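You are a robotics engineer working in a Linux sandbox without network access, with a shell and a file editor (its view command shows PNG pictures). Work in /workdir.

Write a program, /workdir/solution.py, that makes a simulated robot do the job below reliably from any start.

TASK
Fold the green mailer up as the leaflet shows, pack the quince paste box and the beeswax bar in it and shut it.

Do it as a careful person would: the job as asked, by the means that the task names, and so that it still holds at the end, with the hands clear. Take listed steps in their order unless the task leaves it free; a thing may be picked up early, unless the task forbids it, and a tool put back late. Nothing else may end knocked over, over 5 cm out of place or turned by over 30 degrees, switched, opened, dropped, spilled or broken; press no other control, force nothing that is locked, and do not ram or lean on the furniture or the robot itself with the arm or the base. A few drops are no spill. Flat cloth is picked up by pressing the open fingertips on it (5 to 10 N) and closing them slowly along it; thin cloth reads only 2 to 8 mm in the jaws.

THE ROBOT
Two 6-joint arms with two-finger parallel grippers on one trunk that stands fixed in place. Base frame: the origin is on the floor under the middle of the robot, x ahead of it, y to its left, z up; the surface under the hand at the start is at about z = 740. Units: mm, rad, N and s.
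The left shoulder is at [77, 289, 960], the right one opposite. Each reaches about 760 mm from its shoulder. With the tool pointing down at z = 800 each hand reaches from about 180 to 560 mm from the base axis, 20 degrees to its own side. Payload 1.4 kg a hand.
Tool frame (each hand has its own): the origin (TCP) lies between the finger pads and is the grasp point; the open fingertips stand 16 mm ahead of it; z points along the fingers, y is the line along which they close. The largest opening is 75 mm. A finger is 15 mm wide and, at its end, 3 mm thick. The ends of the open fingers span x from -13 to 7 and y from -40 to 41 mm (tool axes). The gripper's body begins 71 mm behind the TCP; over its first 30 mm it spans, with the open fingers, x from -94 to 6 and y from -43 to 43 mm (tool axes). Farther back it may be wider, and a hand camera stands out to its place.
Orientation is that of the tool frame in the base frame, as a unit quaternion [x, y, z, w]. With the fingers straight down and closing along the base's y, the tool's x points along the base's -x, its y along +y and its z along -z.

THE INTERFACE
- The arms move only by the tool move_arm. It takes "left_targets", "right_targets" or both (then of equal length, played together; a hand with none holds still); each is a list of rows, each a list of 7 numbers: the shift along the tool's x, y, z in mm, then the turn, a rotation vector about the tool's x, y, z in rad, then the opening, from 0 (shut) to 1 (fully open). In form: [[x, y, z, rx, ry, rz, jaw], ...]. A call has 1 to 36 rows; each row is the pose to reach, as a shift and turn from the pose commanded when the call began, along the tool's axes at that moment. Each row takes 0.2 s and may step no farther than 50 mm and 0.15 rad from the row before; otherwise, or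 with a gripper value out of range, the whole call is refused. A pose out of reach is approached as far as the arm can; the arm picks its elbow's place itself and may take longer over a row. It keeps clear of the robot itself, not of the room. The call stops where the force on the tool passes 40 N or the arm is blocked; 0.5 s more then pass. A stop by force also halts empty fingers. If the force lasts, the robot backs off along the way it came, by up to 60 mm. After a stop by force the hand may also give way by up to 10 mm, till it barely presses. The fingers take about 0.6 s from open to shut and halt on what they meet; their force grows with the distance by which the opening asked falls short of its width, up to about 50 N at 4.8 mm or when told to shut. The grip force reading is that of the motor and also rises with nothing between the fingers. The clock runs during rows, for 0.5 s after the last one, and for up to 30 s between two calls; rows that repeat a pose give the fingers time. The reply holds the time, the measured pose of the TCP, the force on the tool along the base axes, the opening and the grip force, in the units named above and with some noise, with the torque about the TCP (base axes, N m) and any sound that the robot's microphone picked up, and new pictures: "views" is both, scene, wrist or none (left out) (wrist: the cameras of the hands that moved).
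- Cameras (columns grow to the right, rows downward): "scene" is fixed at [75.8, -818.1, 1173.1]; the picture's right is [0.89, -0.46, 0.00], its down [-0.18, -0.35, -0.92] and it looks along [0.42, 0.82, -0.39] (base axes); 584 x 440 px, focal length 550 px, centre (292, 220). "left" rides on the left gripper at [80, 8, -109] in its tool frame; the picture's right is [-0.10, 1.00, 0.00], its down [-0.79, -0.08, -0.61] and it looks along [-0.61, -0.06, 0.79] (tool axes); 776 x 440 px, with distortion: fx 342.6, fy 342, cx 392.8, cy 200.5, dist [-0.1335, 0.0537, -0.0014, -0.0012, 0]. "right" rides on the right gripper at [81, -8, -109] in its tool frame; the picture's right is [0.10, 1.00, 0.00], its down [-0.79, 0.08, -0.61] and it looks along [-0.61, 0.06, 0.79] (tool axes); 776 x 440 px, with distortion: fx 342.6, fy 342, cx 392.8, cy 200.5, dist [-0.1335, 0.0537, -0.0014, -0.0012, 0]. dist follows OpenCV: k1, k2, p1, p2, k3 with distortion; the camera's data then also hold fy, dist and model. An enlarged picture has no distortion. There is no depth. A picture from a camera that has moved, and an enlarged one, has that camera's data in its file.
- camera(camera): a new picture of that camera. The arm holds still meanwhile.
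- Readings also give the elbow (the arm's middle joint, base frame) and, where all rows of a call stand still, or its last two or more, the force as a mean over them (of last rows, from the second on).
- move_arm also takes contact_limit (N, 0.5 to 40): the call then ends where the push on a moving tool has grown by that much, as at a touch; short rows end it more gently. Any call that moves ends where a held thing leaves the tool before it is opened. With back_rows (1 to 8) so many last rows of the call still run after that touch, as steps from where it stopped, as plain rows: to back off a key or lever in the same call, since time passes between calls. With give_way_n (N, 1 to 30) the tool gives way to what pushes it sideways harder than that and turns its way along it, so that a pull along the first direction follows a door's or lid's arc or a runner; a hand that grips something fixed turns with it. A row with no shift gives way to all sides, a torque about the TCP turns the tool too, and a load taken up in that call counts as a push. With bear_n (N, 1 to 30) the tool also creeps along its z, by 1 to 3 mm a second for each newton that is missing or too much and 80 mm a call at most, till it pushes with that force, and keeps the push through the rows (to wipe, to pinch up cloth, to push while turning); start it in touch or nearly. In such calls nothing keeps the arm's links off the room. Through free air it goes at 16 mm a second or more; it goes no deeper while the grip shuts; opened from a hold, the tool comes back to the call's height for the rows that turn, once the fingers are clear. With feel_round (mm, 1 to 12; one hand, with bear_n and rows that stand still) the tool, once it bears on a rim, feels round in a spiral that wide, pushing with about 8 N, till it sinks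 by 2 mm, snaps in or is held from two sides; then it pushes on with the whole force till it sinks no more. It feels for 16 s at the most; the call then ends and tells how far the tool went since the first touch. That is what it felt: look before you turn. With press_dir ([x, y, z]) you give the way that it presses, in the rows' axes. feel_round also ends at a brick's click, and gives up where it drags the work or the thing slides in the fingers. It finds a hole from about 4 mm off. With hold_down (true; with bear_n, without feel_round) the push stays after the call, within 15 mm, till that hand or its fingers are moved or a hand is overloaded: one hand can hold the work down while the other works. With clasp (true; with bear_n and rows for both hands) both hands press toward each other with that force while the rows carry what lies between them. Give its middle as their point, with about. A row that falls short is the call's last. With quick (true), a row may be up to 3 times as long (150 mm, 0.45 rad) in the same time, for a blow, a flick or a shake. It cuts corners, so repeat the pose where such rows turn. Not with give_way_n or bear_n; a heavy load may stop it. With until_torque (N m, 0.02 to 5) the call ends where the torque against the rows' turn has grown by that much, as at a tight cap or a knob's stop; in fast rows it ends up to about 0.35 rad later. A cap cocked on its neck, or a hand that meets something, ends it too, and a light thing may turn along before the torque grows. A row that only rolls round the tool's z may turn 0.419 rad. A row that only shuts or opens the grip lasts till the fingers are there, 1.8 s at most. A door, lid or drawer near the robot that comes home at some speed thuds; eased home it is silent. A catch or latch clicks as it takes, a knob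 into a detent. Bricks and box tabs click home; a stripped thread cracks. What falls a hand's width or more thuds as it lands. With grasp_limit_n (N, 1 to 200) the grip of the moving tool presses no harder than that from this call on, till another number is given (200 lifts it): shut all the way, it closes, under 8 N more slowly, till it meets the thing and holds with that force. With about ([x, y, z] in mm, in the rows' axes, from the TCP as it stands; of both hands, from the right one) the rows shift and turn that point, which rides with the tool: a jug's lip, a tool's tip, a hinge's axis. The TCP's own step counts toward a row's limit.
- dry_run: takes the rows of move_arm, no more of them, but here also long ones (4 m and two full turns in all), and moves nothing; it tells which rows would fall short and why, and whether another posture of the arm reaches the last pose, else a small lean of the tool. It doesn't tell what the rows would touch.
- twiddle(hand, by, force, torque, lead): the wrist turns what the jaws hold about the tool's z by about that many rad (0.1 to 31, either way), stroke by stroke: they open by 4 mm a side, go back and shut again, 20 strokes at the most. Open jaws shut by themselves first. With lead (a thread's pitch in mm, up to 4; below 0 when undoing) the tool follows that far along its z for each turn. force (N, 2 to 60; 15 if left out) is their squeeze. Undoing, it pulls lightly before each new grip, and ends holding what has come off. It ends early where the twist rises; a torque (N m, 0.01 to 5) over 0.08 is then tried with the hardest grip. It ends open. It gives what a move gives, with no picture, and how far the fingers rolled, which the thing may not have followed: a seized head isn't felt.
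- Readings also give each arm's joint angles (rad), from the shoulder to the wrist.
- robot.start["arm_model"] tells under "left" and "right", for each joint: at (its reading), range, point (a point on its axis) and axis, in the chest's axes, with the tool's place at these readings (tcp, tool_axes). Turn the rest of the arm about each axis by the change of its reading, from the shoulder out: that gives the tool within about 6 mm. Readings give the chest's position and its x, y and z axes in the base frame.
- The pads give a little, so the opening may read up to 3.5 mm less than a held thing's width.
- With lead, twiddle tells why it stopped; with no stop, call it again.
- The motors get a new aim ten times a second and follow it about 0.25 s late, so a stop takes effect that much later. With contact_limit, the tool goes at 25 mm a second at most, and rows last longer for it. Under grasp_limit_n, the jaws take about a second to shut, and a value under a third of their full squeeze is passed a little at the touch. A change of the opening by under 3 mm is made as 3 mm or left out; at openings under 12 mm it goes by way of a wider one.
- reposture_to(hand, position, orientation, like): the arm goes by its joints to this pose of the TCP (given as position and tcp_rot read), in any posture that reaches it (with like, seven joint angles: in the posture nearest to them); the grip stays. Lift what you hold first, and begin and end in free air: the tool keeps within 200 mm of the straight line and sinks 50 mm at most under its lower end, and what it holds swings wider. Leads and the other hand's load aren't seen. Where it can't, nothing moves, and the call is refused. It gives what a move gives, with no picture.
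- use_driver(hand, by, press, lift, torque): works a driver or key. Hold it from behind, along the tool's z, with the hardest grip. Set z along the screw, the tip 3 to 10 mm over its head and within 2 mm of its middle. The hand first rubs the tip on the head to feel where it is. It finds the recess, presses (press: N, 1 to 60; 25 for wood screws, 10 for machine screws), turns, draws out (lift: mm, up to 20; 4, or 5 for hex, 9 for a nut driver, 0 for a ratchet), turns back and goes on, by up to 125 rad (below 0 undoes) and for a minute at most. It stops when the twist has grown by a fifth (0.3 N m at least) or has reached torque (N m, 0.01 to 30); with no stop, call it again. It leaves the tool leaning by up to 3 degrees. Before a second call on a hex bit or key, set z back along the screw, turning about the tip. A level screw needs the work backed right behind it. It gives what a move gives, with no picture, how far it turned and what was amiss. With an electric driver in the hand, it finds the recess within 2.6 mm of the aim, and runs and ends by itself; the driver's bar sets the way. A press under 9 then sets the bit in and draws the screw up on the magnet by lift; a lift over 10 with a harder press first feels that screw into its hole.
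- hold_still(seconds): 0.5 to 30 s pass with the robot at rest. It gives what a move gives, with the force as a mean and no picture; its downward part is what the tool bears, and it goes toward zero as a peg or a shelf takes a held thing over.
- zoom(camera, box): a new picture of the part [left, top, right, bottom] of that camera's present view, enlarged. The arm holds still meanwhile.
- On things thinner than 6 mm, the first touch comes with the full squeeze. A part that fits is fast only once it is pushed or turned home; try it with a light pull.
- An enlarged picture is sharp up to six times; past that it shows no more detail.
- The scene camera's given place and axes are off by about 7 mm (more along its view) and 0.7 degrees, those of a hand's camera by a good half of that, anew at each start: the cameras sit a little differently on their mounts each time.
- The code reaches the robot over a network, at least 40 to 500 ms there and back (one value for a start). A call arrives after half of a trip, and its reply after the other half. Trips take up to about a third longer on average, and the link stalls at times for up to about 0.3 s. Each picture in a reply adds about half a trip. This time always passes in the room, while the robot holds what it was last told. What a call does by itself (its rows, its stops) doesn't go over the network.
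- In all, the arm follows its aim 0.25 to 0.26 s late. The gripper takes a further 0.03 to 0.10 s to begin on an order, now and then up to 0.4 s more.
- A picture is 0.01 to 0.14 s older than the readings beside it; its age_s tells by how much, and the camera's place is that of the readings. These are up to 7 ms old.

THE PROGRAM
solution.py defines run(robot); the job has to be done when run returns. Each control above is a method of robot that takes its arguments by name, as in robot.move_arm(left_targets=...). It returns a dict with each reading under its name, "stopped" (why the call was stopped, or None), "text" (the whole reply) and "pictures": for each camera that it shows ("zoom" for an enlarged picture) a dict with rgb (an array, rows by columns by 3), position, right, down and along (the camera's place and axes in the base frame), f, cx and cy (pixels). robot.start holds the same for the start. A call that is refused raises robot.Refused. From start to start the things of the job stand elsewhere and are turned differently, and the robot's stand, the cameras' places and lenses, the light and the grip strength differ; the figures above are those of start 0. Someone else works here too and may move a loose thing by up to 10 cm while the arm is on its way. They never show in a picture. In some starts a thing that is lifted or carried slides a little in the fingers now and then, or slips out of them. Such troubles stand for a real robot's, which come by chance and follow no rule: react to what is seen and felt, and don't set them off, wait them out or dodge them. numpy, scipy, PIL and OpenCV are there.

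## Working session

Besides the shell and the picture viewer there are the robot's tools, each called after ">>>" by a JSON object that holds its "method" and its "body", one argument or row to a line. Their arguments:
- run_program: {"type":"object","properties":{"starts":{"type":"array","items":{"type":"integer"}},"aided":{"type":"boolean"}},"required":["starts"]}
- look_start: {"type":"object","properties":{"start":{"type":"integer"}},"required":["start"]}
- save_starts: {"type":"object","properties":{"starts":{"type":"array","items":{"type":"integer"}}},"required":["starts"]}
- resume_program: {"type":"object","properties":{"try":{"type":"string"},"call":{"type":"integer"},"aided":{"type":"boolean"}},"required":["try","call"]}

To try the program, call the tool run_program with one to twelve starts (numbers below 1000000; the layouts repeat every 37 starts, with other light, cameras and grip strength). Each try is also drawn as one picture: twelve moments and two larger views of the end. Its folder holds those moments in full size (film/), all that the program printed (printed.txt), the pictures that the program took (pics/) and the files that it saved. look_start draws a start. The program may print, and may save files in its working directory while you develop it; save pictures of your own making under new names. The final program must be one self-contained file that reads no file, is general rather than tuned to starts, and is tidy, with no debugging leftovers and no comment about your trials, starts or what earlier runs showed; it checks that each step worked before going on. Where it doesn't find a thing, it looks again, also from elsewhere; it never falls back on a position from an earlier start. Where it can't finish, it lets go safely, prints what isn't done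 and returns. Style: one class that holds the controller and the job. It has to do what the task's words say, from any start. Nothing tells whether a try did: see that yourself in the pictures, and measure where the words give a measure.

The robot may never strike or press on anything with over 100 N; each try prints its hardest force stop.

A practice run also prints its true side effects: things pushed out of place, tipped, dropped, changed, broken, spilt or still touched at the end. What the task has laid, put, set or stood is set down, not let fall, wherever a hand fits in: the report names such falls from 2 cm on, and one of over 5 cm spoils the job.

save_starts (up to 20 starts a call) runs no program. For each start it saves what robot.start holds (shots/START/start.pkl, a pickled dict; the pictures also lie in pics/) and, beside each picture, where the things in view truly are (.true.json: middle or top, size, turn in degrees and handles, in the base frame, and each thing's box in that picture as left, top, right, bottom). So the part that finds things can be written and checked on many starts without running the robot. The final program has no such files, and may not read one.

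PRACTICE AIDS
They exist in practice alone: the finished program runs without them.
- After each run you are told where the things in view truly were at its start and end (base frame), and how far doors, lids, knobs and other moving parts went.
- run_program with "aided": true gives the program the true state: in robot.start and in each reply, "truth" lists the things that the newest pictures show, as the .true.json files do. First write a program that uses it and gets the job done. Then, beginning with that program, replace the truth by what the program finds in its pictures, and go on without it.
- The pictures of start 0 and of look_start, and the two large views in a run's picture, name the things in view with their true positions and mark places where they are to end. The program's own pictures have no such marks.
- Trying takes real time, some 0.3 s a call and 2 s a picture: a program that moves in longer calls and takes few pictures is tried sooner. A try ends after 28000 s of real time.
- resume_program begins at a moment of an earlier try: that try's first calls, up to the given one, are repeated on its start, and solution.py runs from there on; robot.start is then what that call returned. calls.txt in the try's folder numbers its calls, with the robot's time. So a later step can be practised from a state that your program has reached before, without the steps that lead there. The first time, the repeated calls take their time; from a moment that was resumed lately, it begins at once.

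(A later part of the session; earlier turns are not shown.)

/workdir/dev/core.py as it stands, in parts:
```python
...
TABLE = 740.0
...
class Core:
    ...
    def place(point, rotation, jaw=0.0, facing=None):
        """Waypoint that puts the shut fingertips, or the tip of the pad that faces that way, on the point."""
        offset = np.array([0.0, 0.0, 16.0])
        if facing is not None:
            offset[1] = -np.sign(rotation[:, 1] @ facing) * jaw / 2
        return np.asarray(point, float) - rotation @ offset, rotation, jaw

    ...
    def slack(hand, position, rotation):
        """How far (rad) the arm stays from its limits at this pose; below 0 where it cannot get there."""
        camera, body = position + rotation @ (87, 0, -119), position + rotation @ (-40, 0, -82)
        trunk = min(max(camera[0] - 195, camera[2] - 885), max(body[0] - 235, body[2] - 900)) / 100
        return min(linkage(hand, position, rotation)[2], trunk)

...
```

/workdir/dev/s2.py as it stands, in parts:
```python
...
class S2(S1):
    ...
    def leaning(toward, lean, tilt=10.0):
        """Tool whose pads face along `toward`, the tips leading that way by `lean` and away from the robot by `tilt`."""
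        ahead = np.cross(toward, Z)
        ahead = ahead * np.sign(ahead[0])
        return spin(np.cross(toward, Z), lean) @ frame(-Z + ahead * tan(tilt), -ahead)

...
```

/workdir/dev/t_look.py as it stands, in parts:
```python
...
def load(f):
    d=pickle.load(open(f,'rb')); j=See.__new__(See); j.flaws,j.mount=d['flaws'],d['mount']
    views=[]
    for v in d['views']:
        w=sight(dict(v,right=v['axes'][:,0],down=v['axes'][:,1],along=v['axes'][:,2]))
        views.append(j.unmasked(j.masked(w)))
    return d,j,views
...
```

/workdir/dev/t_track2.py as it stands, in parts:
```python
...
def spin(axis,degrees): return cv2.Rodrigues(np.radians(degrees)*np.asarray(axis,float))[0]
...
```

```bash
cd /workdir/dev && python3 - <<'EOF'
import json,glob
from s2 import *
np.set_printoptions(precision=0,suppress=True,linewidth=190)
for k in range(20):
    f=glob.glob(f'../shots/{k}/pics/*scene*.true.json')[0]; T=json.load(open(f)); T=T if isinstance(T,list) else T.get('things',T)
    D={t['name']:t for t in T}
    m=D['green mailer']; mid=np.array(m['centre'])+spin(Z,m['yaw'])@(0,60,0)
    print(k,m['centre'][:2],m['yaw'],'mid',mid[:2],[(n[:6],D[n]['centre'][:2],D[n]['yaw']) for n in D if not n.startswith('green')])
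for x,ap,z,t in ((305,140,200,-20),(315,140,200,-12),(320,140,190,-14),(305,130,170,-20),(330,130,200,-10),(305,330,200,-20),(315,330,200,-12),(380,450,200,0),(315,60,200,-12),(315,200,200,-12)):
    p,r,_=S2.place((x,ap,TABLE+z),S2.leaning(-Y,0,t)); print(x,ap,z,t,round(S2.slack('left',p,r),2))
EOF
cd ..; grep -h -E "iron|pinched|under|nipped|click|side rest|sprung|# iron|# roll|# free|done" runs/053_start0/log.txt | cut -c1-250; cat dev/clear.py
```

```text
0 [433.0, -103.0] -14.0 mid [448. -45.] [('quince', [486.0, 309.0], 53.0), ('beeswa', [346.0, -350.0], -18.0)]
1 [279.0, 91.0] -77.0 mid [337. 104.] [('quince', [381.0, 347.0], -132.0), ('beeswa', [475.0, -203.0], 108.0)]
2 [373.0, -18.0] -157.0 mid [396. -73.] [('quince', [354.0, 252.0], -157.0), ('beeswa', [339.0, -413.0], -126.0)]
3 [312.0, -161.0] -142.0 mid [ 349. -208.] [('quince', [434.0, 173.0], -82.0), ('beeswa', [228.0, -406.0], 163.0)]
4 [395.0, -9.0] -99.0 mid [454. -18.] [('quince', [544.0, 204.0], 60.0), ('beeswa', [527.0, -245.0], 70.0)]
5 [440.0, -136.0] -93.0 mid [ 500. -139.] [('quince', [580.0, 202.0], -148.0), ('beeswa', [573.0, -419.0], 103.0)]
6 [305.0, 28.0] -68.0 mid [361.  50.] [('quince', [508.0, 252.0], 176.0), ('beeswa', [328.0, -264.0], 132.0)]
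7 [444.0, 126.0] -132.0 mid [489.  86.] [('quince', [657.0, 319.0], -84.0), ('beeswa', [538.0, -228.0], -136.0)]
8 [438.0, 55.0] -114.0 mid [493.  31.] [('quince', [488.0, 378.0], 94.0), ('beeswa', [529.0, -341.0], 67.0)]
9 [497.0, -8.0] 131.0 mid [452. -47.] [('quince', [462.0, 294.0], -64.0), ('beeswa', [449.0, -372.0], 138.0)]
10 [445.0, -118.0] 31.0 mid [414. -67.] [('quince', [608.0, 191.0], 109.0), ('beeswa', [526.0, -414.0], -122.0)]
11 [324.0, -78.0] -68.0 mid [380. -56.] [('quince', [320.0, 281.0], -91.0), ('beeswa', [283.0, -449.0], 76.0)]
12 [436.0, 91.0] -81.0 mid [495. 100.] [('quince', [579.0, 464.0], 54.0), ('beeswa', [519.0, -208.0], -176.0)]
13 [444.0, 84.0] -56.0 mid [494. 118.] [('quince', [458.0, 395.0], -163.0), ('beeswa', [530.0, -339.0], -37.0)]
14 [435.0, -82.0] -52.0 mid [482. -45.] [('quince', [517.0, 210.0], 74.0), ('beeswa', [383.0, -374.0], 174.0)]
15 [312.0, -63.0] -84.0 mid [372. -57.] [('quince', [329.0, 341.0], 90.0), ('beeswa', [508.0, -264.0], 160.0)]
16 [513.0, -86.0] 139.0 mid [ 474. -131.] [('quince', [369.0, 291.0], 55.0), ('beeswa', [591.0, -377.0], 52.0)]
17 [386.0, 92.0] -62.0 mid [439. 120.] [('quince', [417.0, 376.0], 7.0), ('beeswa', [510.0, -211.0], -64.0)]
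18 [422.0, -140.0] -56.0 mid [ 472. -106.] [('quince', [440.0, 288.0], 166.0), ('beeswa', [545.0, -458.0], 174.0)]
19 [299.0, -20.0] -65.0 mid [353.   5.] [('quince', [366.0, 311.0], 95.0), ('beeswa', [454.0, -371.0], 31.0)]
305 140 200 -20 -0.04
315 140 200 -12 0.08
320 140 190 -14 0.07
305 130 170 -20 0.07
330 130 200 -10 0.08
305 330 200 -20 -0.0
315 330 200 -12 0.11
380 450 200 0 0.2
315 60 200 -12 0.0
315 200 200 -12 0.1
  nipped right tip [227.3 -15.3  -0.3] lag [-33.3   1.3  -4.3] F [11.3  3.6  7.1] open 60.8
# side rest t None box [442.0, 2.0, 741.0] -87.0 0 {'lwt': 93, 'rfe': 85, 'fw': 91, 'rbe': 89, 'lfe': 90, 'liw': 86, 'low': 90, 'lbe': 90, 'bw': 89, 'llw': -1, 'l': -7, 'riw': 12}
  under right tip [221.7 -13.7  -0.1] lag [-11.6   2.2  -0.2] F [17.8  1.3  9.9] open 0.0
  iron right tip [ 84.3 -13.4  73.9] lag [ 3.8  2.5 -3.4] F [ 0.5 -0.3 11.1] open 0.0
  iron right tip [ 81.8 -14.4  69.9] lag [ 6.4  3.5 -7.2] F [-0.6  0.5 19.9] open 0.0
# iron t None box [443.0, 2.0, 741.0] -87.0 0 {'lwt': 93, 'rfe': 90, 'fw': 91, 'rbe': 90, 'lfe': 90, 'liw': 86, 'low': 90, 'row': 90, 'lbe': 90, 'bw': 89, 'llw': -1, 'rwt': 91, 'l': -7, 'riw': 16}
# sprung t None box [443.0, 2.0, 741.0] -87.0 0 {'lwt': 93, 'rfe': 87, 'fw': 91, 'rbe': 89, 'lfe': 90, 'liw': 86, 'low': 90, 'row': 52, 'lbe': 90, 'bw': 89, 'llw': -1, 'rwt': 58, 'l': -5, 'riw': 22}
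# roll t None box [443.0, 2.0, 741.0] -87.0 0 {'lwt': 93, 'rfe': 90, 'fw': 91, 'rbe': 90, 'lfe': 90, 'liw': 87, 'low': 90, 'row': 89, 'lbe': 90, 'bw': 89, 'llw': -1, 'rwt': 98, 'l': -5, 'rlw': -2, 'riw': 63}
  pinched right tip [89.8 -8.5 24. ] lag [ 7.2 -1.5 -2. ] F [ 3.5 -2.5  5.8] open 10.3
# pinched t None box [445.0, 1.0, 742.0] -87.0 1 {'lwt': 93, 'rfe': 90, 'fw': 91, 'rbe': 90, 'lfe': 90, 'liw': 87, 'low': 90, 'row': 90, 'lbe': 90, 'bw': 89, 'llw': -1, 'rwt': 69, 'l': -5, 'rlw': -2, 'riw': 111}
# free t None box [445.0, 0.0, 741.0] -87.0 0 {'lwt': 93, 'rfe': 90, 'fw': 91, 'rbe': 90, 'lfe': 90, 'liw': 87, 'low': 90, 'row': 90, 'lbe': 90, 'bw': 89, 'llw': -1, 'rwt': 79, 'l': -5, 'rlw': -2, 'riw': 100}
  !! 441.2 ['heard: click, click']
  iron right tip [ 84.8 -12.3  73.2] lag [ 0.2  2.3 -1.5] F [1.4 0.  5.3] open 0.0
  iron right tip [ 83.5 -12.5  71.1] lag [ 1.5  2.5 -3.7] F [ 6.1 -2.8 11.5] open 0.0
  iron right tip [ 82.4 -13.4  69.3] lag [ 2.6  3.4 -6.5] F [10.6 -4.  18.6] open 0.0
# side done t None box [445.0, 0.0, 741.0] -87.0 0 {'lwt': 93, 'rfe': 90, 'fw': 91, 'rbe': 90, 'lfe': 90, 'liw': 87, 'low': 90, 'row': 90, 'lbe': 90, 'bw': 89, 'llw': -1, 'rwt': 93, 'l': -5, 'rlw': -1, 'riw': 86}
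import sys; sys.path.insert(0,'/workdir/dev')
from core import *
import hand as H
from scipy.spatial import cKDTree
np.set_printoptions(precision=1,suppress=True,linewidth=170)
def cloud(angles,centre,axes,s=3):
    o={}
    for n,(R,t) in folded(angles).items():
        c=np.array(NET[n][3],'f'); g=np.array([(u,v,1.5) for u in np.arange(c[:,0].min(),c[:,0].max()+.1,s) for v in np.arange(c[:,1].min(),c[:,1].max()+.1,s) if cv2.pointPolygonTest(c,(u,v),False)>=0])
        o[n]=centre+(g@R.T+t)@axes.T
    return o
def nm(n): return n if isinstance(n,str) else n[0].replace(' ','')+'+-'[n[1]<0]
def check(tag,h,way,angles,centre,axes,other=None,lim=14):
    p,R,jaw=way; A,m=H.arm(h,p,R,jaw/75); B=cloud(angles,centre,axes); out=[]
    if other: B.update({'O'+k:v for k,v in H.arm(other[0],other[1][0],other[1][1],other[1][2]/75)[0].items()})
    for n,P in B.items():
        T=cKDTree(P); d={k:T.query(v)[0].min() for k,v in A.items()}; k=min(d,key=d.get)
        if d[k]<(lim if n[0]!='O' else 30):
            i=T.query(A[k])[0].argmin(); out.append(f"{k}-{nm(n)} {d[k]:.0f}"+(f"@{np.round((A[k][i]-centre)@axes).astype(int).tolist()}" if d[k]<5 else ''))
    low=min(v[:,2].min() for k,v in A.items() if k not in('f1','f2'))-740
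    print(tag,f"slack {Core.slack(h,p,R):.2f} low {low:.0f} maxx {max(v[:,0].max() for v in A.values()):.0f}",'; '.join(out))
```

```bash
cd /workdir; for r in 054 055 057; do echo == $r; cut -c1-200 runs/${r}_start0/log.txt | sed -E "s/'(rwt|row|riw|lwt|liw|lfe|rfe|lbe|rbe|low)': -?[0-9]+,? ?//g"; done; cat dev/hand.py
```

```text
== 054
# start t None box [445.0, 0.0, 741.0] -87.0 0 {'llw': -1, 'rlw': -1, 'fw': 91, 'l': -6}
    at [-459, 60, 37] err [1, -1, 0] lag [-1, 1, 0] F [1, -3, 1]
    at [-459, 62, 9] err [0, 1, 2] lag [-1, 0, -2] F [0, 0, 2]
  grip 47.9 [483.5 461.6 748.4]
    at [-162, -8, 88] err [-2, 0, -2] lag [0, 1, -1] F [0, 0, -4]
    at [-30, -7, 92] err [0, -2, 2] lag [0, 3, -3] F [-2, -4, -1]
    at [-32, -2, 57] err [-2, 0, 2] lag [2, 4, -5] F [1, 0, 1]
    at [-28, -1, 16] err [2, 0, -1] lag [0, 4, -5] F [0, 0, 1]
  set left tip [-28.6  -0.8  11.5] lag [ 0.7  3.9 -0.7] F [-0.1 -1.2  4.6] open 47.9
# packed t None box [445.0, 0.0, 741.0] -87.0 0 {'llw': -1, 'rlw': -1, 'fw': 91, 'l': -6, 'bw': 89, '
[-27.9   3.5  12. ] 2.0
    at [455, 14, 37] err [0, -2, 0] lag [0, 2, 0] F [0, 0, 1]
    at [455, 18, 7] err [-1, 2, 0] lag [1, 0, 1] F [-3, -5, 5]
  grip 41.6 [ 488.2 -455.3  746.5]
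    at [157, -10, 87] err [-3, -2, -3] lag [2, 1, 2] F [0, 0, -2]
    at [30, -5, 93] err [0, 0, 3] lag [2, 1, 0] F [3, -4, 0]
    at [30, -5, 53] err [0, -3, -2] lag [2, 4, 2] F [1, -2, 0]
    at [28, 1, 20] err [-2, 2, 3] lag [4, 2, -1] F [-2, 1, 0]
  set right tip [28.9  0.8 11.1] lag [ 3.8  2.5 -0.7] F [ 0.7 -2.   1.7] open 41.6
# packed t None box [445.0, 1.0, 741.0] -87.0 0 {'llw': -1, 'rlw': -1, 'fw': 91, 'l': -6, 'bw': 89, '
[37.3  5.1 12. ] 4.0
  hold right tip [ 32.4 -16.   25.2] lag [-2.6  0.9 -3.7] F [ 2.6 -3.7 16.1] open 0.0
    at [-120, 77, 139] err [-1, -2, -1] lag [1, 2, 1] F [0, 5, -1] holder [31, -14, 25] [2, -3, 14]
    at [-125, 58, 137] err [0, 2, -1] lag [1, 0, 2] F [-1, 5, -2] holder [31, -14, 25] [2, -3, 16]
    at [-118, 38, 139] err [0, 1, 1] lag [1, 0, 1] F [-1, 4, -2] holder [31, -14, 25] [2, -3, 17]
    at [-103, 24, 140] err [0, 0, 2] lag [1, 0, -2] F [-2, 4, -1] holder [32, -13, 25] [4, -6, 18]
# wing t None box [448.0, 0.0, 741.0] -89.0 0 {'llw': 2, 'rlw': -1, 'fw': 90, 'bw': 90, 't
    at [-83, 21, 138] err [0, 0, 0] lag [1, 0, -2] F [0, 4, -1] holder [31, -13, 25] [3, -5, 17]
    at [-68, 25, 139] err [0, -1, 2] lag [0, 1, -5] F [-1, -3, 0] holder [31, -13, 25] [3, -4, 16]
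    at [-58, 35, 136] err [0, 0, -1] lag [1, 1, -4] F [-1, 4, -1] holder [31, -13, 25] [3, -4, 17]
# wing t None box [448.0, 0.0, 741.0] -89.0 0 {'llw': 2, 'rlw': -1, 'fw': 90, 'l': 1, 'bw': 90, 'lbe'
  clamped left tip [-59.4  59.4 140.5] lag [ 3.4 -1.9  0. ] F [-1.3 -1.1  0.8] open 2.2
# clamped t None box [446.0, 1.0, 742.0] -87.0 0 {'llw': 1, 'rlw': -1, 'fw': 90, 'l': 2, 'bw': 91, 'l
    at [119, 71, 147] err [-2, -9, 8] lag [2, 9, -8] F [2, 8, -2] holder [-55, 59, 138] [-1, -1, 9]
    at [127, 56, 139] err [0, 1, 1] lag [2, 8, -9] F [0, 7, -1] holder [-55, 59, 138] [-3, -4, 9]
    at [123, 40, 139] err [3, 4, 1] lag [-1, 5, -11] F [3, 6, -1] holder [-54, 57, 137] [-4, -3, 11]
    at [106, 21, 137] err [1, 0, 0] lag [-2, 5, -12] F [5, 6, -1] holder [-54, 55, 137] [-4, -2, 10]
# wing t None box [443.0, -3.0, 742.0] -90.0 0 {'rlw': 62, 'fw': 90, 'l': 5, 'bw': 90, }
    at [83, 10, 137] err [-2, -6, 0] lag [0, 11, -13] F [3, 6, -3] holder [-54, 57, 138] [-3, -1, 8]
    at [68, 21, 137] err [-2, -1, 0] lag [2, 13, -15] F [1, -4, 1] holder [-54, 58, 137] [-2, -1, 10]
    at [61, 31, 138] err [1, 0, 0] lag [1, 13, -15] F [1, -5, 1] holder [-54, 58, 137] [-3, -1, 9]
# wing t None box [446.0, -5.0, 742.0] -88.0 0 {'rlw': 154, 'fw': 90, 'l': 4, 'bw': 90, }
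  clamped right tip [ 57.9  48.1 143.4] lag [-1.9  9.4 -2.9] F [ 1.7  1.8 -5.2] open 7.0
# clamped t None box [444.0, -8.0, 744.0] -88.0 1 {'rlw': 172, 'fw': 90, 'l': 1, 'bw': 90, }
    at [-63, 33, 136] err [-1, -2, -11] lag [1, -1, 20] F [-1, 6, -2]
    at [-85, 24, 135] err [0, 1, -12] lag [0, -1, 22] F [1, 2, -2]
    at [-135, 23, 137] err [0, 0, -10] lag [0, -1, 20] F [1, -4, 1]
# wing rest t None box [439.0, -4.0, 745.0] -90.0 2 {'llw': 2, 'rlw': 172, 'fw': 90, 'l': -6, 'bw': 9
  !! 537.8 ['stopped in row 15 (left hand): the held thing left the tool; the commanded pose is now the measured one']
    at [56, 44, 139] err [0, 0, 0] lag [0, 9, -10] F [-1, 6, -1]
    at [56, 26, 136] err [0, 0, 4] lag [0, 10, -14] F [0, 3, 0]
    at [54, 10, 129] err [-2, -2, 5] lag [2, 11, -18] F [0, 2, 0]
    at [56, -2, 121] err [0, -3, 8] lag [2, 11, -21] F [0, 0, 3]
# half t None box [429.0, 2.0, 747.0] -88.0 3 {'llw': 2, 'rlw': 172, 'fw': 90, 'l': 43, 'bw': 91, 'lb
    at [-35, -38, 181] err [0, 1, 3] lag [-2, 1, 0] F [1, 1, 1] holder [62, 6, 120] [0, 0, 3]
    at [-35, -48, 164] err [0, 10, 2] lag [-2, -10, -3] F [2, 5, 3] holder [62, 2, 116] [0, -2, 1]
    at [-30, -64, 147] err [6, 9, 8] lag [-8, -20, -11] F [1, 5, 6] holder [62, 1, 113] [0, -4, 0]
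    at [-33, -78, 116] err [2, -3, 0] lag [-8, -12, -8] F [2, 1, 4] holder [62, 2, 114] [-2, -1, 0]
# tuck t None box [426.0, -4.0, 741.0] -86.0 0 {'rlw': 172, 'fw': 90, 'l': 48, 'bw': 91, '
    at [-37, -72, 102] err [-2, -8, -3] lag [-7, -5, -6] F [1, 0, 4] holder [62, 4, 114] [-2, -2, 0]
    at [-39, -56, 94] err [-5, -5, -5] lag [-3, 0, -2] F [-1, -4, 5] holder [63, 7, 116] [-2, -1, 0]
# tuck t None box [432.0, -4.0, 741.0] -88.0 0 {'rlw': 172, 'fw': 90, 'l': 47, 'bw': 91, '
  l left tip [-40.3 -57.2  87.1] lag [2.3 5.2 1.7] F [-3.8 -3.3  1.2] open 0.0
  r right tip [ 60.1   3.3 109.7] lag [ -2.9   2.5 -19.7] F [2.3 3.6 3.5] open 6.1
# closing t None box [438.0, -5.0, 741.0] -91.0 0 {'llw': -3, 'rlw': 172, 'fw': 90, 'l': 53, 'bw': 91
  l left tip [-38.5 -56.4  82.7] lag [5.9 7.6 3.4] F [-5.  -4.4  0.3] open 0.0
  r right tip [ 58.2  -2.2 103.5] lag [ -5.1  -2.9 -24.4] F [3.4 3.9 3.9] open 6.1
# closing t None box [440.0, -3.0, 741.0] -93.0 0 {'llw': -3, 'rlw': 172, 'fw': 90, 'l': 60, 'bw': 91
  l left tip [-37.2 -57.7  77.3] lag [8.2 7.7 4.3] F [-4.1 -4.1  2.1] open 0.0
  r right tip [55.6 -9.  95.3] lag [ -4.7  -4.5 -28.1] F [1.4 5.1 5.9] open 6.1
# closing t None box [438.0, -1.0, 741.0] -94.0 0 {'llw': -3, 'rlw': 172, 'fw': 90, 'l': 68, 'bw': 91
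== 055
# start t None box [445.0, 1.0, 741.0] -87.0 0 {'fw': 91, 'bw': 89, 'l': -6, 'rlw': -1, }
  hold right tip [ 32.6 -16.9  25.2] lag [-2.8  1.7 -3.7] F [ 3.6 -5.1 16.7] open 0.0
    at [-112, 88, 139] err [-1, -1, -1] lag [1, 1, 1] F [-1, 4, -1] holder [32, -16, 25] [1, -1, 16]
    at [-124, 72, 138] err [0, 2, -1] lag [1, -1, 2] F [-1, 5, -1] holder [32, -16, 25] [3, -3, 16]
    at [-125, 56, 139] err [1, 4, 1] lag [0, -5, 1] F [-1, 7, -1] holder [32, -16, 25] [1, -2, 16]
    at [-120, 36, 138] err [-2, 1, 1] lag [2, -6, 0] F [-1, 5, -1] holder [31, -16, 25] [3, -4, 17]
    at [-103, 18, 137] err [0, -5, 0] lag [2, -2, 0] F [-2, 3, 0] holder [31, -16, 25] [2, -4, 16]
# wing t None box [445.0, 1.0, 741.0] -87.0 0 {'fw': 90, 'bw': 91, 'l': 1, 'rlw': -1, 'llw': 75, 'tf': -2}
    at [-84, 18, 138] err [0, -2, 1] lag [2, 0, -1] F [-3, 1, 0] holder [31, -16, 25] [2, -3, 17]
    at [-68, 24, 140] err [0, -1, 3] lag [2, 0, -4] F [-3, -3, 0] holder [31, -15, 25] [2, -4, 17]
    at [-59, 32, 139] err [0, -1, 1] lag [3, 1, -5] F [-2, -2, 1] holder [31, -15, 25] [2, -4, 16]
# wing t None box [445.0, 1.0, 741.0] -87.0 0 {'fw': 90, 'bw': 90, 'l': -3, 'rlw': -1, 'llw': 135, 'tf': -1}
  clamped left tip [-59.6  58.  142.1] lag [ 3.6 -0.5 -1.6] F [ 0.6 -3.9 -0.4] open 6.7
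# clamped t None box [445.0, 1.0, 741.0] -87.0 0 {'fw': 90, 'bw': 91, 'l': 2, 'rlw': -1, 'llw': 172, 'tf': -2}
    at [111, 87, 141] err [-1, -1, 1] lag [1, 1, -1] F [1, 6, -1] holder [-54, 57, 137] [-2, -3, 9]
    at [124, 69, 138] err [-1, -1, -1] lag [2, 2, 0] F [1, 7, -1] holder [-54, 57, 137] [-3, -2, 8]
    at [125, 52, 139] err [-1, 2, 1] lag [3, 0, -1] F [2, 6, -1] holder [-54, 57, 137] [-2, -3, 9]
    at [121, 36, 138] err [3, 3, 1] lag [0, -3, -2] F [4, 6, 0] holder [-53, 56, 137] [-3, -3, 8]
    at [106, 20, 137] err [2, -1, 0] lag [-2, -3, -2] F [5, 7, 0] holder [-53, 55, 137] [-2, -2, 9]
# wing t None box [438.0, 1.0, 741.0] -93.0 0 {'fw': 90, 'bw': 91, 'l': 3, 'rlw': 49, 'llw': 172, 'tf': -2}
    at [82, 10, 135] err [-2, -6, -2] lag [1, 3, -1] F [2, 4, -2] holder [-53, 56, 137] [-1, -1, 8]
    at [70, 21, 139] err [1, 0, 2] lag [0, 4, -3] F [3, -4, 0] holder [-53, 57, 137] [-1, -1, 7]
    at [60, 32, 139] err [0, 1, 2] lag [-1, 3, -5] F [2, -5, 1] holder [-53, 57, 137] [-1, -1, 7]
# wing t None box [446.0, -3.0, 741.0] -88.0 0 {'fw': 90, 'bw': 90, 'l': 3, 'rlw': 151, 'llw': 172, 'tf': -1}
  clamped right tip [ 56.8  53.5 141.6] lag [-0.8  4.  -1.1] F [ 2.4 -6.6 -0.2] open 6.3
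# clamped t None box [446.0, -3.0, 742.0] -87.0 0 {'fw': 90, 'bw': 91, 'rlw': 172, 'llw': 172, 'tf': -1}
    at [-62, 36, 133] err [0, 1, -13] lag [1, 0, 23] F [0, 4, 0]
    at [-85, 24, 133] err [0, 1, -13] lag [0, -2, 23] F [1, 5, -1]
    at [-137, 22, 132] err [-2, -1, -15] lag [3, 0, 25] F [0, -2, 0]
# wing rest t None box [445.0, 1.0, 742.0] -89.0 1 {'fw': 90, 'bw': 90, 'l': -2, 'rlw': 172, 'llw': 104, 'tf': -
  swung right tip [ 49.7  -0.3 111.5] lag [ 6.3  1.8 -2.3] F [ 1.9 -1.4  8.7] open 6.1
# half t None box [449.0, 6.0, 741.0] -90.0 0 {'fw': 90, 'bw': 90, 'l': 53, 'rlw': 172, 'llw': 103, 'tf': -1}
    at [-36, -39, 178] err [-1, 0, 0] lag [2, 0, -3] F [1, 1, 1] holder [54, -1, 111] [1, -2, 10]
    at [-34, -56, 159] err [1, 1, -2] lag [1, -1, -1] F [-3, -2, -2] holder [54, -1, 110] [2, -3, 9]
    at [-33, -58, 144] err [3, 11, 4] lag [-1, -11, -6] F [1, 3, 3] holder [55, -2, 107] [2, -5, 5]
    at [-29, -63, 123] err [5, 6, 7] lag [-6, -19, -13] F [1, 4, 7] holder [55, -2, 102] [4, -7, 4]
# tuck t None box [454.0, 8.0, 742.0] -89.0 0 {'fw': 90, 'bw': 90, 'l': 63, 'rlw': 172, 'llw': 103, 'tf': 21}
    at [-31, -60, 105] err [4, -1, 3] lag [-10, -16, -15] F [-1, 0, 8] holder [54, 2, 101] [1, -4, 4]
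    at [-37, -50, 90] err [-2, -6, -4] lag [-7, -9, -10] F [2, 0, 4] holder [54, 7, 100] [1, -5, 8]
    at [-38, -44, 90] err [-3, -5, -4] lag [-5, -4, -7] F [-1, -6, 6] holder [54, 13, 101] [1, -4, 8]
# tuck t None box [470.0, 9.0, 742.0] -91.0 1 {'fw': 90, 'bw': 90, 'l': 64, 'rlw': 172, 'llw': 103, 'tf': 72}
  swung right tip [54.  11.5 98.3] lag [  7.1 -15.7  -2.4] F [-1.8  1.8  4.4] open 6.5
    at [-39, -34, 84] err [-4, -5, -4] lag [0, 4, -1] F [-1, -7, 3] holder [55, 18, 97] [-5, 3, 8]
# closing t None box [482.0, 7.0, 741.0] -94.0 0 {'fw': 90, 'bw': 90, 'l': 67, 'rlw': 172, 'llw': 103, 'tf': 70}
  swung right tip [56.7 16.3 93.6] lag [  4.5 -22.9  -2.5] F [-2.3  0.   7.9] open 6.3
    at [-38, -24, 76] err [-5, -4, -4] lag [6, 8, 3] F [-4, -7, 2] holder [58, 19, 92] [-2, 2, 8]
# closing t None box [491.0, 1.0, 742.0] -96.0 0 {'fw': 90, 'bw': 91, 'l': 70, 'rlw': 172, 'llw': 103, 'tf': 70}
  swung right tip [58.9 18.7 88.4] lag [  2.4 -27.3  -2.5] F [-2.3  3.5  7.7] open 6.3
    at [-35, -20, 76] err [-5, -5, -2] lag [11, 14, 6] F [-4, -7, 1] holder [59, 19, 88] [0, 1, 8]
# closing t None box [494.0, -1.0, 742.0] -98.0 0 {'fw': 90, 'bw': 91, 'l': 74, 'rlw': 172, 'llw': 103, 'tf': 59
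  swung right tip [60.4 18.8 87.7] lag [  1.  -28.7  -2.6] F [ 0.3  1.8 10.7] open 6.1
# entered t None box [495.0, -2.0, 742.0] -99.0 1 {'fw': 90, 'bw': 91, 'l': 74, 'rlw': 172, 'llw': 103, 'tf': 38
  on lid left tip [-32.6 -82.  124.3] lag [ 2.   0.2 -0.6] F [-0.   0.1  2. ] open 0.0
# free t None box [465.0, -65.0, 741.0] -98.0 0 {'fw': 90, 'bw': 91, 'l': 68, 'rlw': 154, 'llw': 103, 'tf': 37}
  on lid left tip [-32.8 -82.3  90.3] lag [ 2.2  0.5 -2.1] F [-0.8 -0.8  1.2] open 0.0
# down t None box [465.0, -65.0, 741.0] -98.0 0 {'fw': 90, 'bw': 91, 'l': 68, 'rlw': 154, 'llw': 103, 'tf': 37}
  on lid left tip [-33.4 -81.7  61.6] lag [ 2.8 -0.1 -4.6] F [-1.5 -6.6 17.1] open 0.0
# down t None box [465.0, -65.0, 741.0] -98.0 0 {'fw': 90, 'bw': 91, 'l': 68, 'rlw': 154, 'llw': 103, 'tf': 37}
# end t None box [463.0, -65.0, 741.0] -99.0 0 {'fw': 90, 'bw': 91, 'l': 45, 'rlw': 103, 'llw': 103, 'tf': 37}
== 057
# start t None box [445.0, 1.0, 742.0] -89.0 1 {'rlw': 172, 'llw': 104, 'l': -2, 'tf': -1, }
    at [56, 45, 141] err [0, 0, 2] lag [0, 0, -2] F [-1, 5, 0]
    at [55, 30, 137] err [-1, 0, 3] lag [2, -1, -4] F [0, 4, 1]
  !! 546.2 ['left hand out of reach, approached as far as the arm can: row 15 (row 15: joint 4 at its end (1 is at the shoulder); short by 5.0 mm and 0.052 rad)']
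# behind t None box [448.0, 3.0, 741.0] -92.0 0 {'rlw': 172, 'llw': 103, 'l': 21, 'tf': -1, 'bw': 90,
    at [-21, 10, 215] err [0, 2, -2] lag [0, -2, 2] F [0, 3, -2] holder [53, 29, 135] [2, -1, 6]
    at [-18, -1, 210] err [3, 11, 6] lag [-3, -13, -3] F [2, 7, 2] holder [53, 27, 134] [2, -4, 5]
    at [-17, -22, 192] err [4, 1, 6] lag [-7, -16, -9] F [3, 6, 5] holder [53, 26, 133] [4, -4, 4]
# tuck t None box [449.0, 3.0, 741.0] -90.0 0 {'rlw': 172, 'llw': 103, 'l': 26, 'tf': 38, 'bw': 91, '
    at [-21, -40, 167] err [-1, -7, 0] lag [-6, -11, -10] F [2, 4, 3] holder [53, 26, 133] [2, -3, 4]
    at [-22, -43, 148] err [-3, -9, -3] lag [-3, -3, -7] F [3, 3, 1] holder [53, 27, 133] [1, -3, 4]
# tuck t None box [450.0, 4.0, 741.0] -91.0 0 {'rlw': 172, 'llw': 103, 'l': 25, 'tf': 84, 'bw': 91, '
    at [-23, -36, 139] err [-4, -6, -3] lag [0, 3, -5] F [-2, -3, 4] holder [54, 28, 133] [0, -2, 4]
    at [-21, -31, 138] err [-2, -3, -4] lag [3, 6, -2] F [-3, -4, 2] holder [54, 29, 134] [1, -3, 3]
# tuck t None box [452.0, 4.0, 741.0] -92.0 0 {'rlw': 172, 'llw': 103, 'l': 24, 'tf': 98, 'bw': 91, '
# tuck rest t None box [452.0, 5.0, 741.0] -92.0 0 {'rlw': 172, 'llw': 103, 'l': 23, 'tf': 50, 'bw': 
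    at [55, 42, 138] err [-1, 0, -1] lag [4, 0, 0] F [-1, -4, 4]
    at [62, 20, 134] err [0, 1, -6] lag [0, -1, 6] F [0, 3, 1]
    at [85, 9, 138] err [0, 2, 1] lag [0, -3, 6] F [0, 3, -2]
    at [136, 4, 141] err [1, -3, 4] lag [-1, 1, 3] F [0, -3, 0]
# wing rest t None box [450.0, 4.0, 741.0] -93.0 0 {'rlw': 104, 'llw': 103, 'l': 4, 'tf': 50, 'bw': 9
  iron right tip [86.8 -5.7 72.3] lag [ 1.2  0.7 -2.6] F [ 2.4 -2.4  6.8] open 0.0
  iron right tip [83.3 -5.9 70.2] lag [ 4.7  0.9 -6. ] F [ 5.3 -0.3 14.5] open 0.0
# ridge t None box [451.0, 6.0, 741.0] -93.0 0 {'rlw': 103, 'llw': 103, 'l': 4, 'tf': 50, 'bw': 91, '
  !! 569.0 ['left hand out of reach, approached as far as the arm can: row 2 (row 2: joint 4 at its end (1 is at the shoulder); short by 12.0 mm and 0.0 rad)']
    at [23, 14, 195] err [0, -2, -8] lag [0, 2, 8] F [2, 2, 0] holder [84, -7, 70] [8, -2, 19]
    at [27, -25, 176] err [3, 2, 3] lag [-3, 0, 6] F [2, 5, 2] holder [85, -8, 69] [8, 0, 20]
    at [27, -57, 136] err [1, 1, 4] lag [-4, -1, 3] F [2, 4, 1] holder [85, -8, 70] [7, 0, 18]
# tuck t None box [451.0, 6.0, 741.0] -93.0 0 {'rlw': 103, 'llw': 103, 'l': 47, 'tf': 59, 'bw': 91, '
    at [25, -63, 109] err [-1, -4, 2] lag [-4, 2, 1] F [2, 1, 2] holder [84, -8, 70] [6, -1, 19]
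# tuck t None box [451.0, 6.0, 741.0] -93.0 0 {'rlw': 103, 'llw': 103, 'l': 57, 'tf': 68, 'bw': 91, '
    at [25, -61, 89] err [-1, -7, -5] lag [-3, 10, 6] F [-1, -5, 4] holder [84, -8, 69] [6, 0, 18]
# tuck t None box [451.0, 6.0, 741.0] -93.0 0 {'rlw': 103, 'llw': 103, 'l': 63, 'tf': 84, 'bw': 91, '
    at [26, -55, 88] err [0, -1, -1] lag [-4, 12, 8] F [-3, -6, 2] holder [84, -8, 69] [8, -1, 20]
# tuck t None box [451.0, 7.0, 741.0] -93.0 0 {'rlw': 103, 'llw': 103, 'l': 55, 'tf': 101, 'bw': 91, 
    at [26, -52, 86] err [0, 4, 3] lag [-4, 9, 6] F [1, -3, 2] holder [84, -8, 69] [7, -1, 20]
# tuck t None box [451.0, 7.0, 741.0] -93.0 0 {'rlw': 103, 'llw': 103, 'l': 47, 'tf': 109, 'bw': 91, 
    at [27, -53, 80] err [1, 5, 3] lag [-5, 5, 3] F [-1, -2, 3] holder [84, -8, 69] [7, -1, 20]
# tuck t None box [451.0, 7.0, 741.0] -93.0 0 {'rlw': 103, 'llw': 103, 'l': 45, 'tf': 107, 'bw': 90, 
# entered t None box [451.0, 7.0, 741.0] -93.0 0 {'rlw': 103, 'llw': 103, 'l': 12, 'tf': 86, 'bw': 90
  on lid left tip [ 12.  -41.4 117.6] lag [-1.   3.4 -0.4] F [ 1.4 -1.7  3.1] open 0.0
# free t None box [458.0, 0.0, 741.0] -95.0 0 {'rlw': 103, 'llw': 103, 'l': 17, 'tf': 79, 'bw': 90, '
  on lid left tip [ 12.4 -41.7  89.9] lag [-1.4  3.8 -1.9] F [ 0.4 -2.1  2.1] open 0.0
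# down t None box [470.0, -3.0, 741.0] -97.0 0 {'rlw': 103, 'llw': 103, 'l': 25, 'tf': 89, 'bw': 90, 
  on lid left tip [ 13.  -41.   32.1] lag [-2.   3.1 -4.4] F [-0.6 -3.4  2.9] open 0.0
# down t None box [498.0, -11.0, 741.0] -103.0 0 {'rlw': 103, 'llw': 103, 'l': 47, 'tf': 89, 'bw': 90
# end t None box [498.0, -11.0, 741.0] -103.0 0 {'rlw': 103, 'llw': 103, 'l': 47, 'tf': 58, 'bw': 90,
# end t None box [498.0, -11.0, 741.0] -103.0 0 {'rlw': 103, 'llw': 103, 'l': 47, 'tf': 58, 'bw': 90,
import numpy as np
from kin import ik
def boxpts(lo,hi,s=8):
    g=[np.linspace(a,b,max(2,int((b-a)/s)+1)) for a,b in zip(lo,hi)]
    P=np.stack(np.meshgrid(*g,indexing='ij'),-1).reshape(-1,3)
    return P[((P==lo)|(P==hi)).any(1)]
def cyl(c,ax,r,h0,h1):
    ax=np.array(ax,float); a=np.cross(ax,[.3,.5,.8]); a/=np.linalg.norm(a); b=np.cross(ax,a)
    return np.array([c+ax*h+r*(a*np.cos(t)+b*np.sin(t)) for h in np.linspace(h0,h1,max(2,int((h1-h0)/10))) for t in np.linspace(0,6.28,20)[:-1]])
D=[0,15,30,45,60,70,80]; XL=[-7,-16,-28,-44,-68,-94,-94]; TH=[3,5,7.5,12,18,23,25]
def finger(sg,w):
    o=[]
    for d in np.arange(0,81,4.):
        xl=np.interp(d,D,XL); t=np.interp(d,D,TH)
        for x in np.linspace(xl,7,max(3,int((7-xl)/6))):
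            o+= [(x,sg*w/2,16-d),(x,sg*(w/2+t),16-d)]
    return np.array(o)
def hand(jaw,h='right'):
    s=1 if h=='left' else -1
    return dict(f1=finger(1,75*jaw),f2=finger(-1,75*jaw),body=boxpts([-80,-48,-98],[-6,48,-66]),motor=cyl(np.array([-44,0,0.]),[0,0,1],30,-195,-98),
        cam=np.r_[np.array([87,8*s,-119])+boxpts([-14]*3,[14]*3),[(x,0,-125) for x in range(-14,80,8)]])
def arm(h,p,R,jaw):
    o={k:p+v@R.T for k,v in hand(jaw,h).items()}
    q,m,E,J4,W=ik(h,p,R)
    if q is None: return o,m
    e=np.array([np.cos(q[0]),np.sin(q[0]),0]); n=np.cross([0,0,1.],e); l=(W-J4)/74; a5=np.cross(l,n)
    o['j5']=cyl(W,a5,30,30,85); o['j4']=cyl(J4,n,34,-36,36); f=(J4-E)/np.linalg.norm(J4-E); o['fore']=cyl(E+np.cross(f,n)*20,f,40,0,230)
    return o,m
if __name__=='__main__':
    import pickle,cv2,top
    from scipy.spatial.transform import Rotation as Rot
    T=[]
    for k,h in ((1,'left'),(12,'left'),(15,'right'),(19,'right'),(3,'right'),(10,'left')):
        s=pickle.load(open(f'/workdir/shots/{k}/start.pkl','rb')); c=s['pictures']['scene']
        o,_=arm(h,np.array(s[h+'_position']),Rot.from_quat(s[h+'_tcp_rot']).as_matrix(),1)
        u,v,_=top.project(c,np.concatenate([o[k] for k in o if k!='fore'])); cu,cv=(u.min()+u.max())/2,(v.min()+v.max())/2; z=400/max(np.ptp(u),np.ptp(v))
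        im=cv2.warpAffine(np.ascontiguousarray(c['rgb']),np.array([[z,0,250-z*cu],[0,z,230-z*cv]]),(500,460),flags=cv2.INTER_CUBIC)
        im=(255*(im/255)**.6).astype('u1')
        for key,P in o.items():
            u,v,_=top.project(c,P); q=np.c_[250+z*(u-cu),230+z*(v-cv)].astype('i4')
            if key in('f1','f2','cam'):
                for a in q[::3]: cv2.circle(im,tuple(map(int,a)),0,(255,255,0))
            else: cv2.polylines(im,[cv2.convexHull(q)],True,(255,0,0))
        T.append(im)
    cv2.imwrite('/workdir/pics/m.png',np.vstack([np.hstack(T[:3]),np.hstack(T[3:])])[...,::-1])
```

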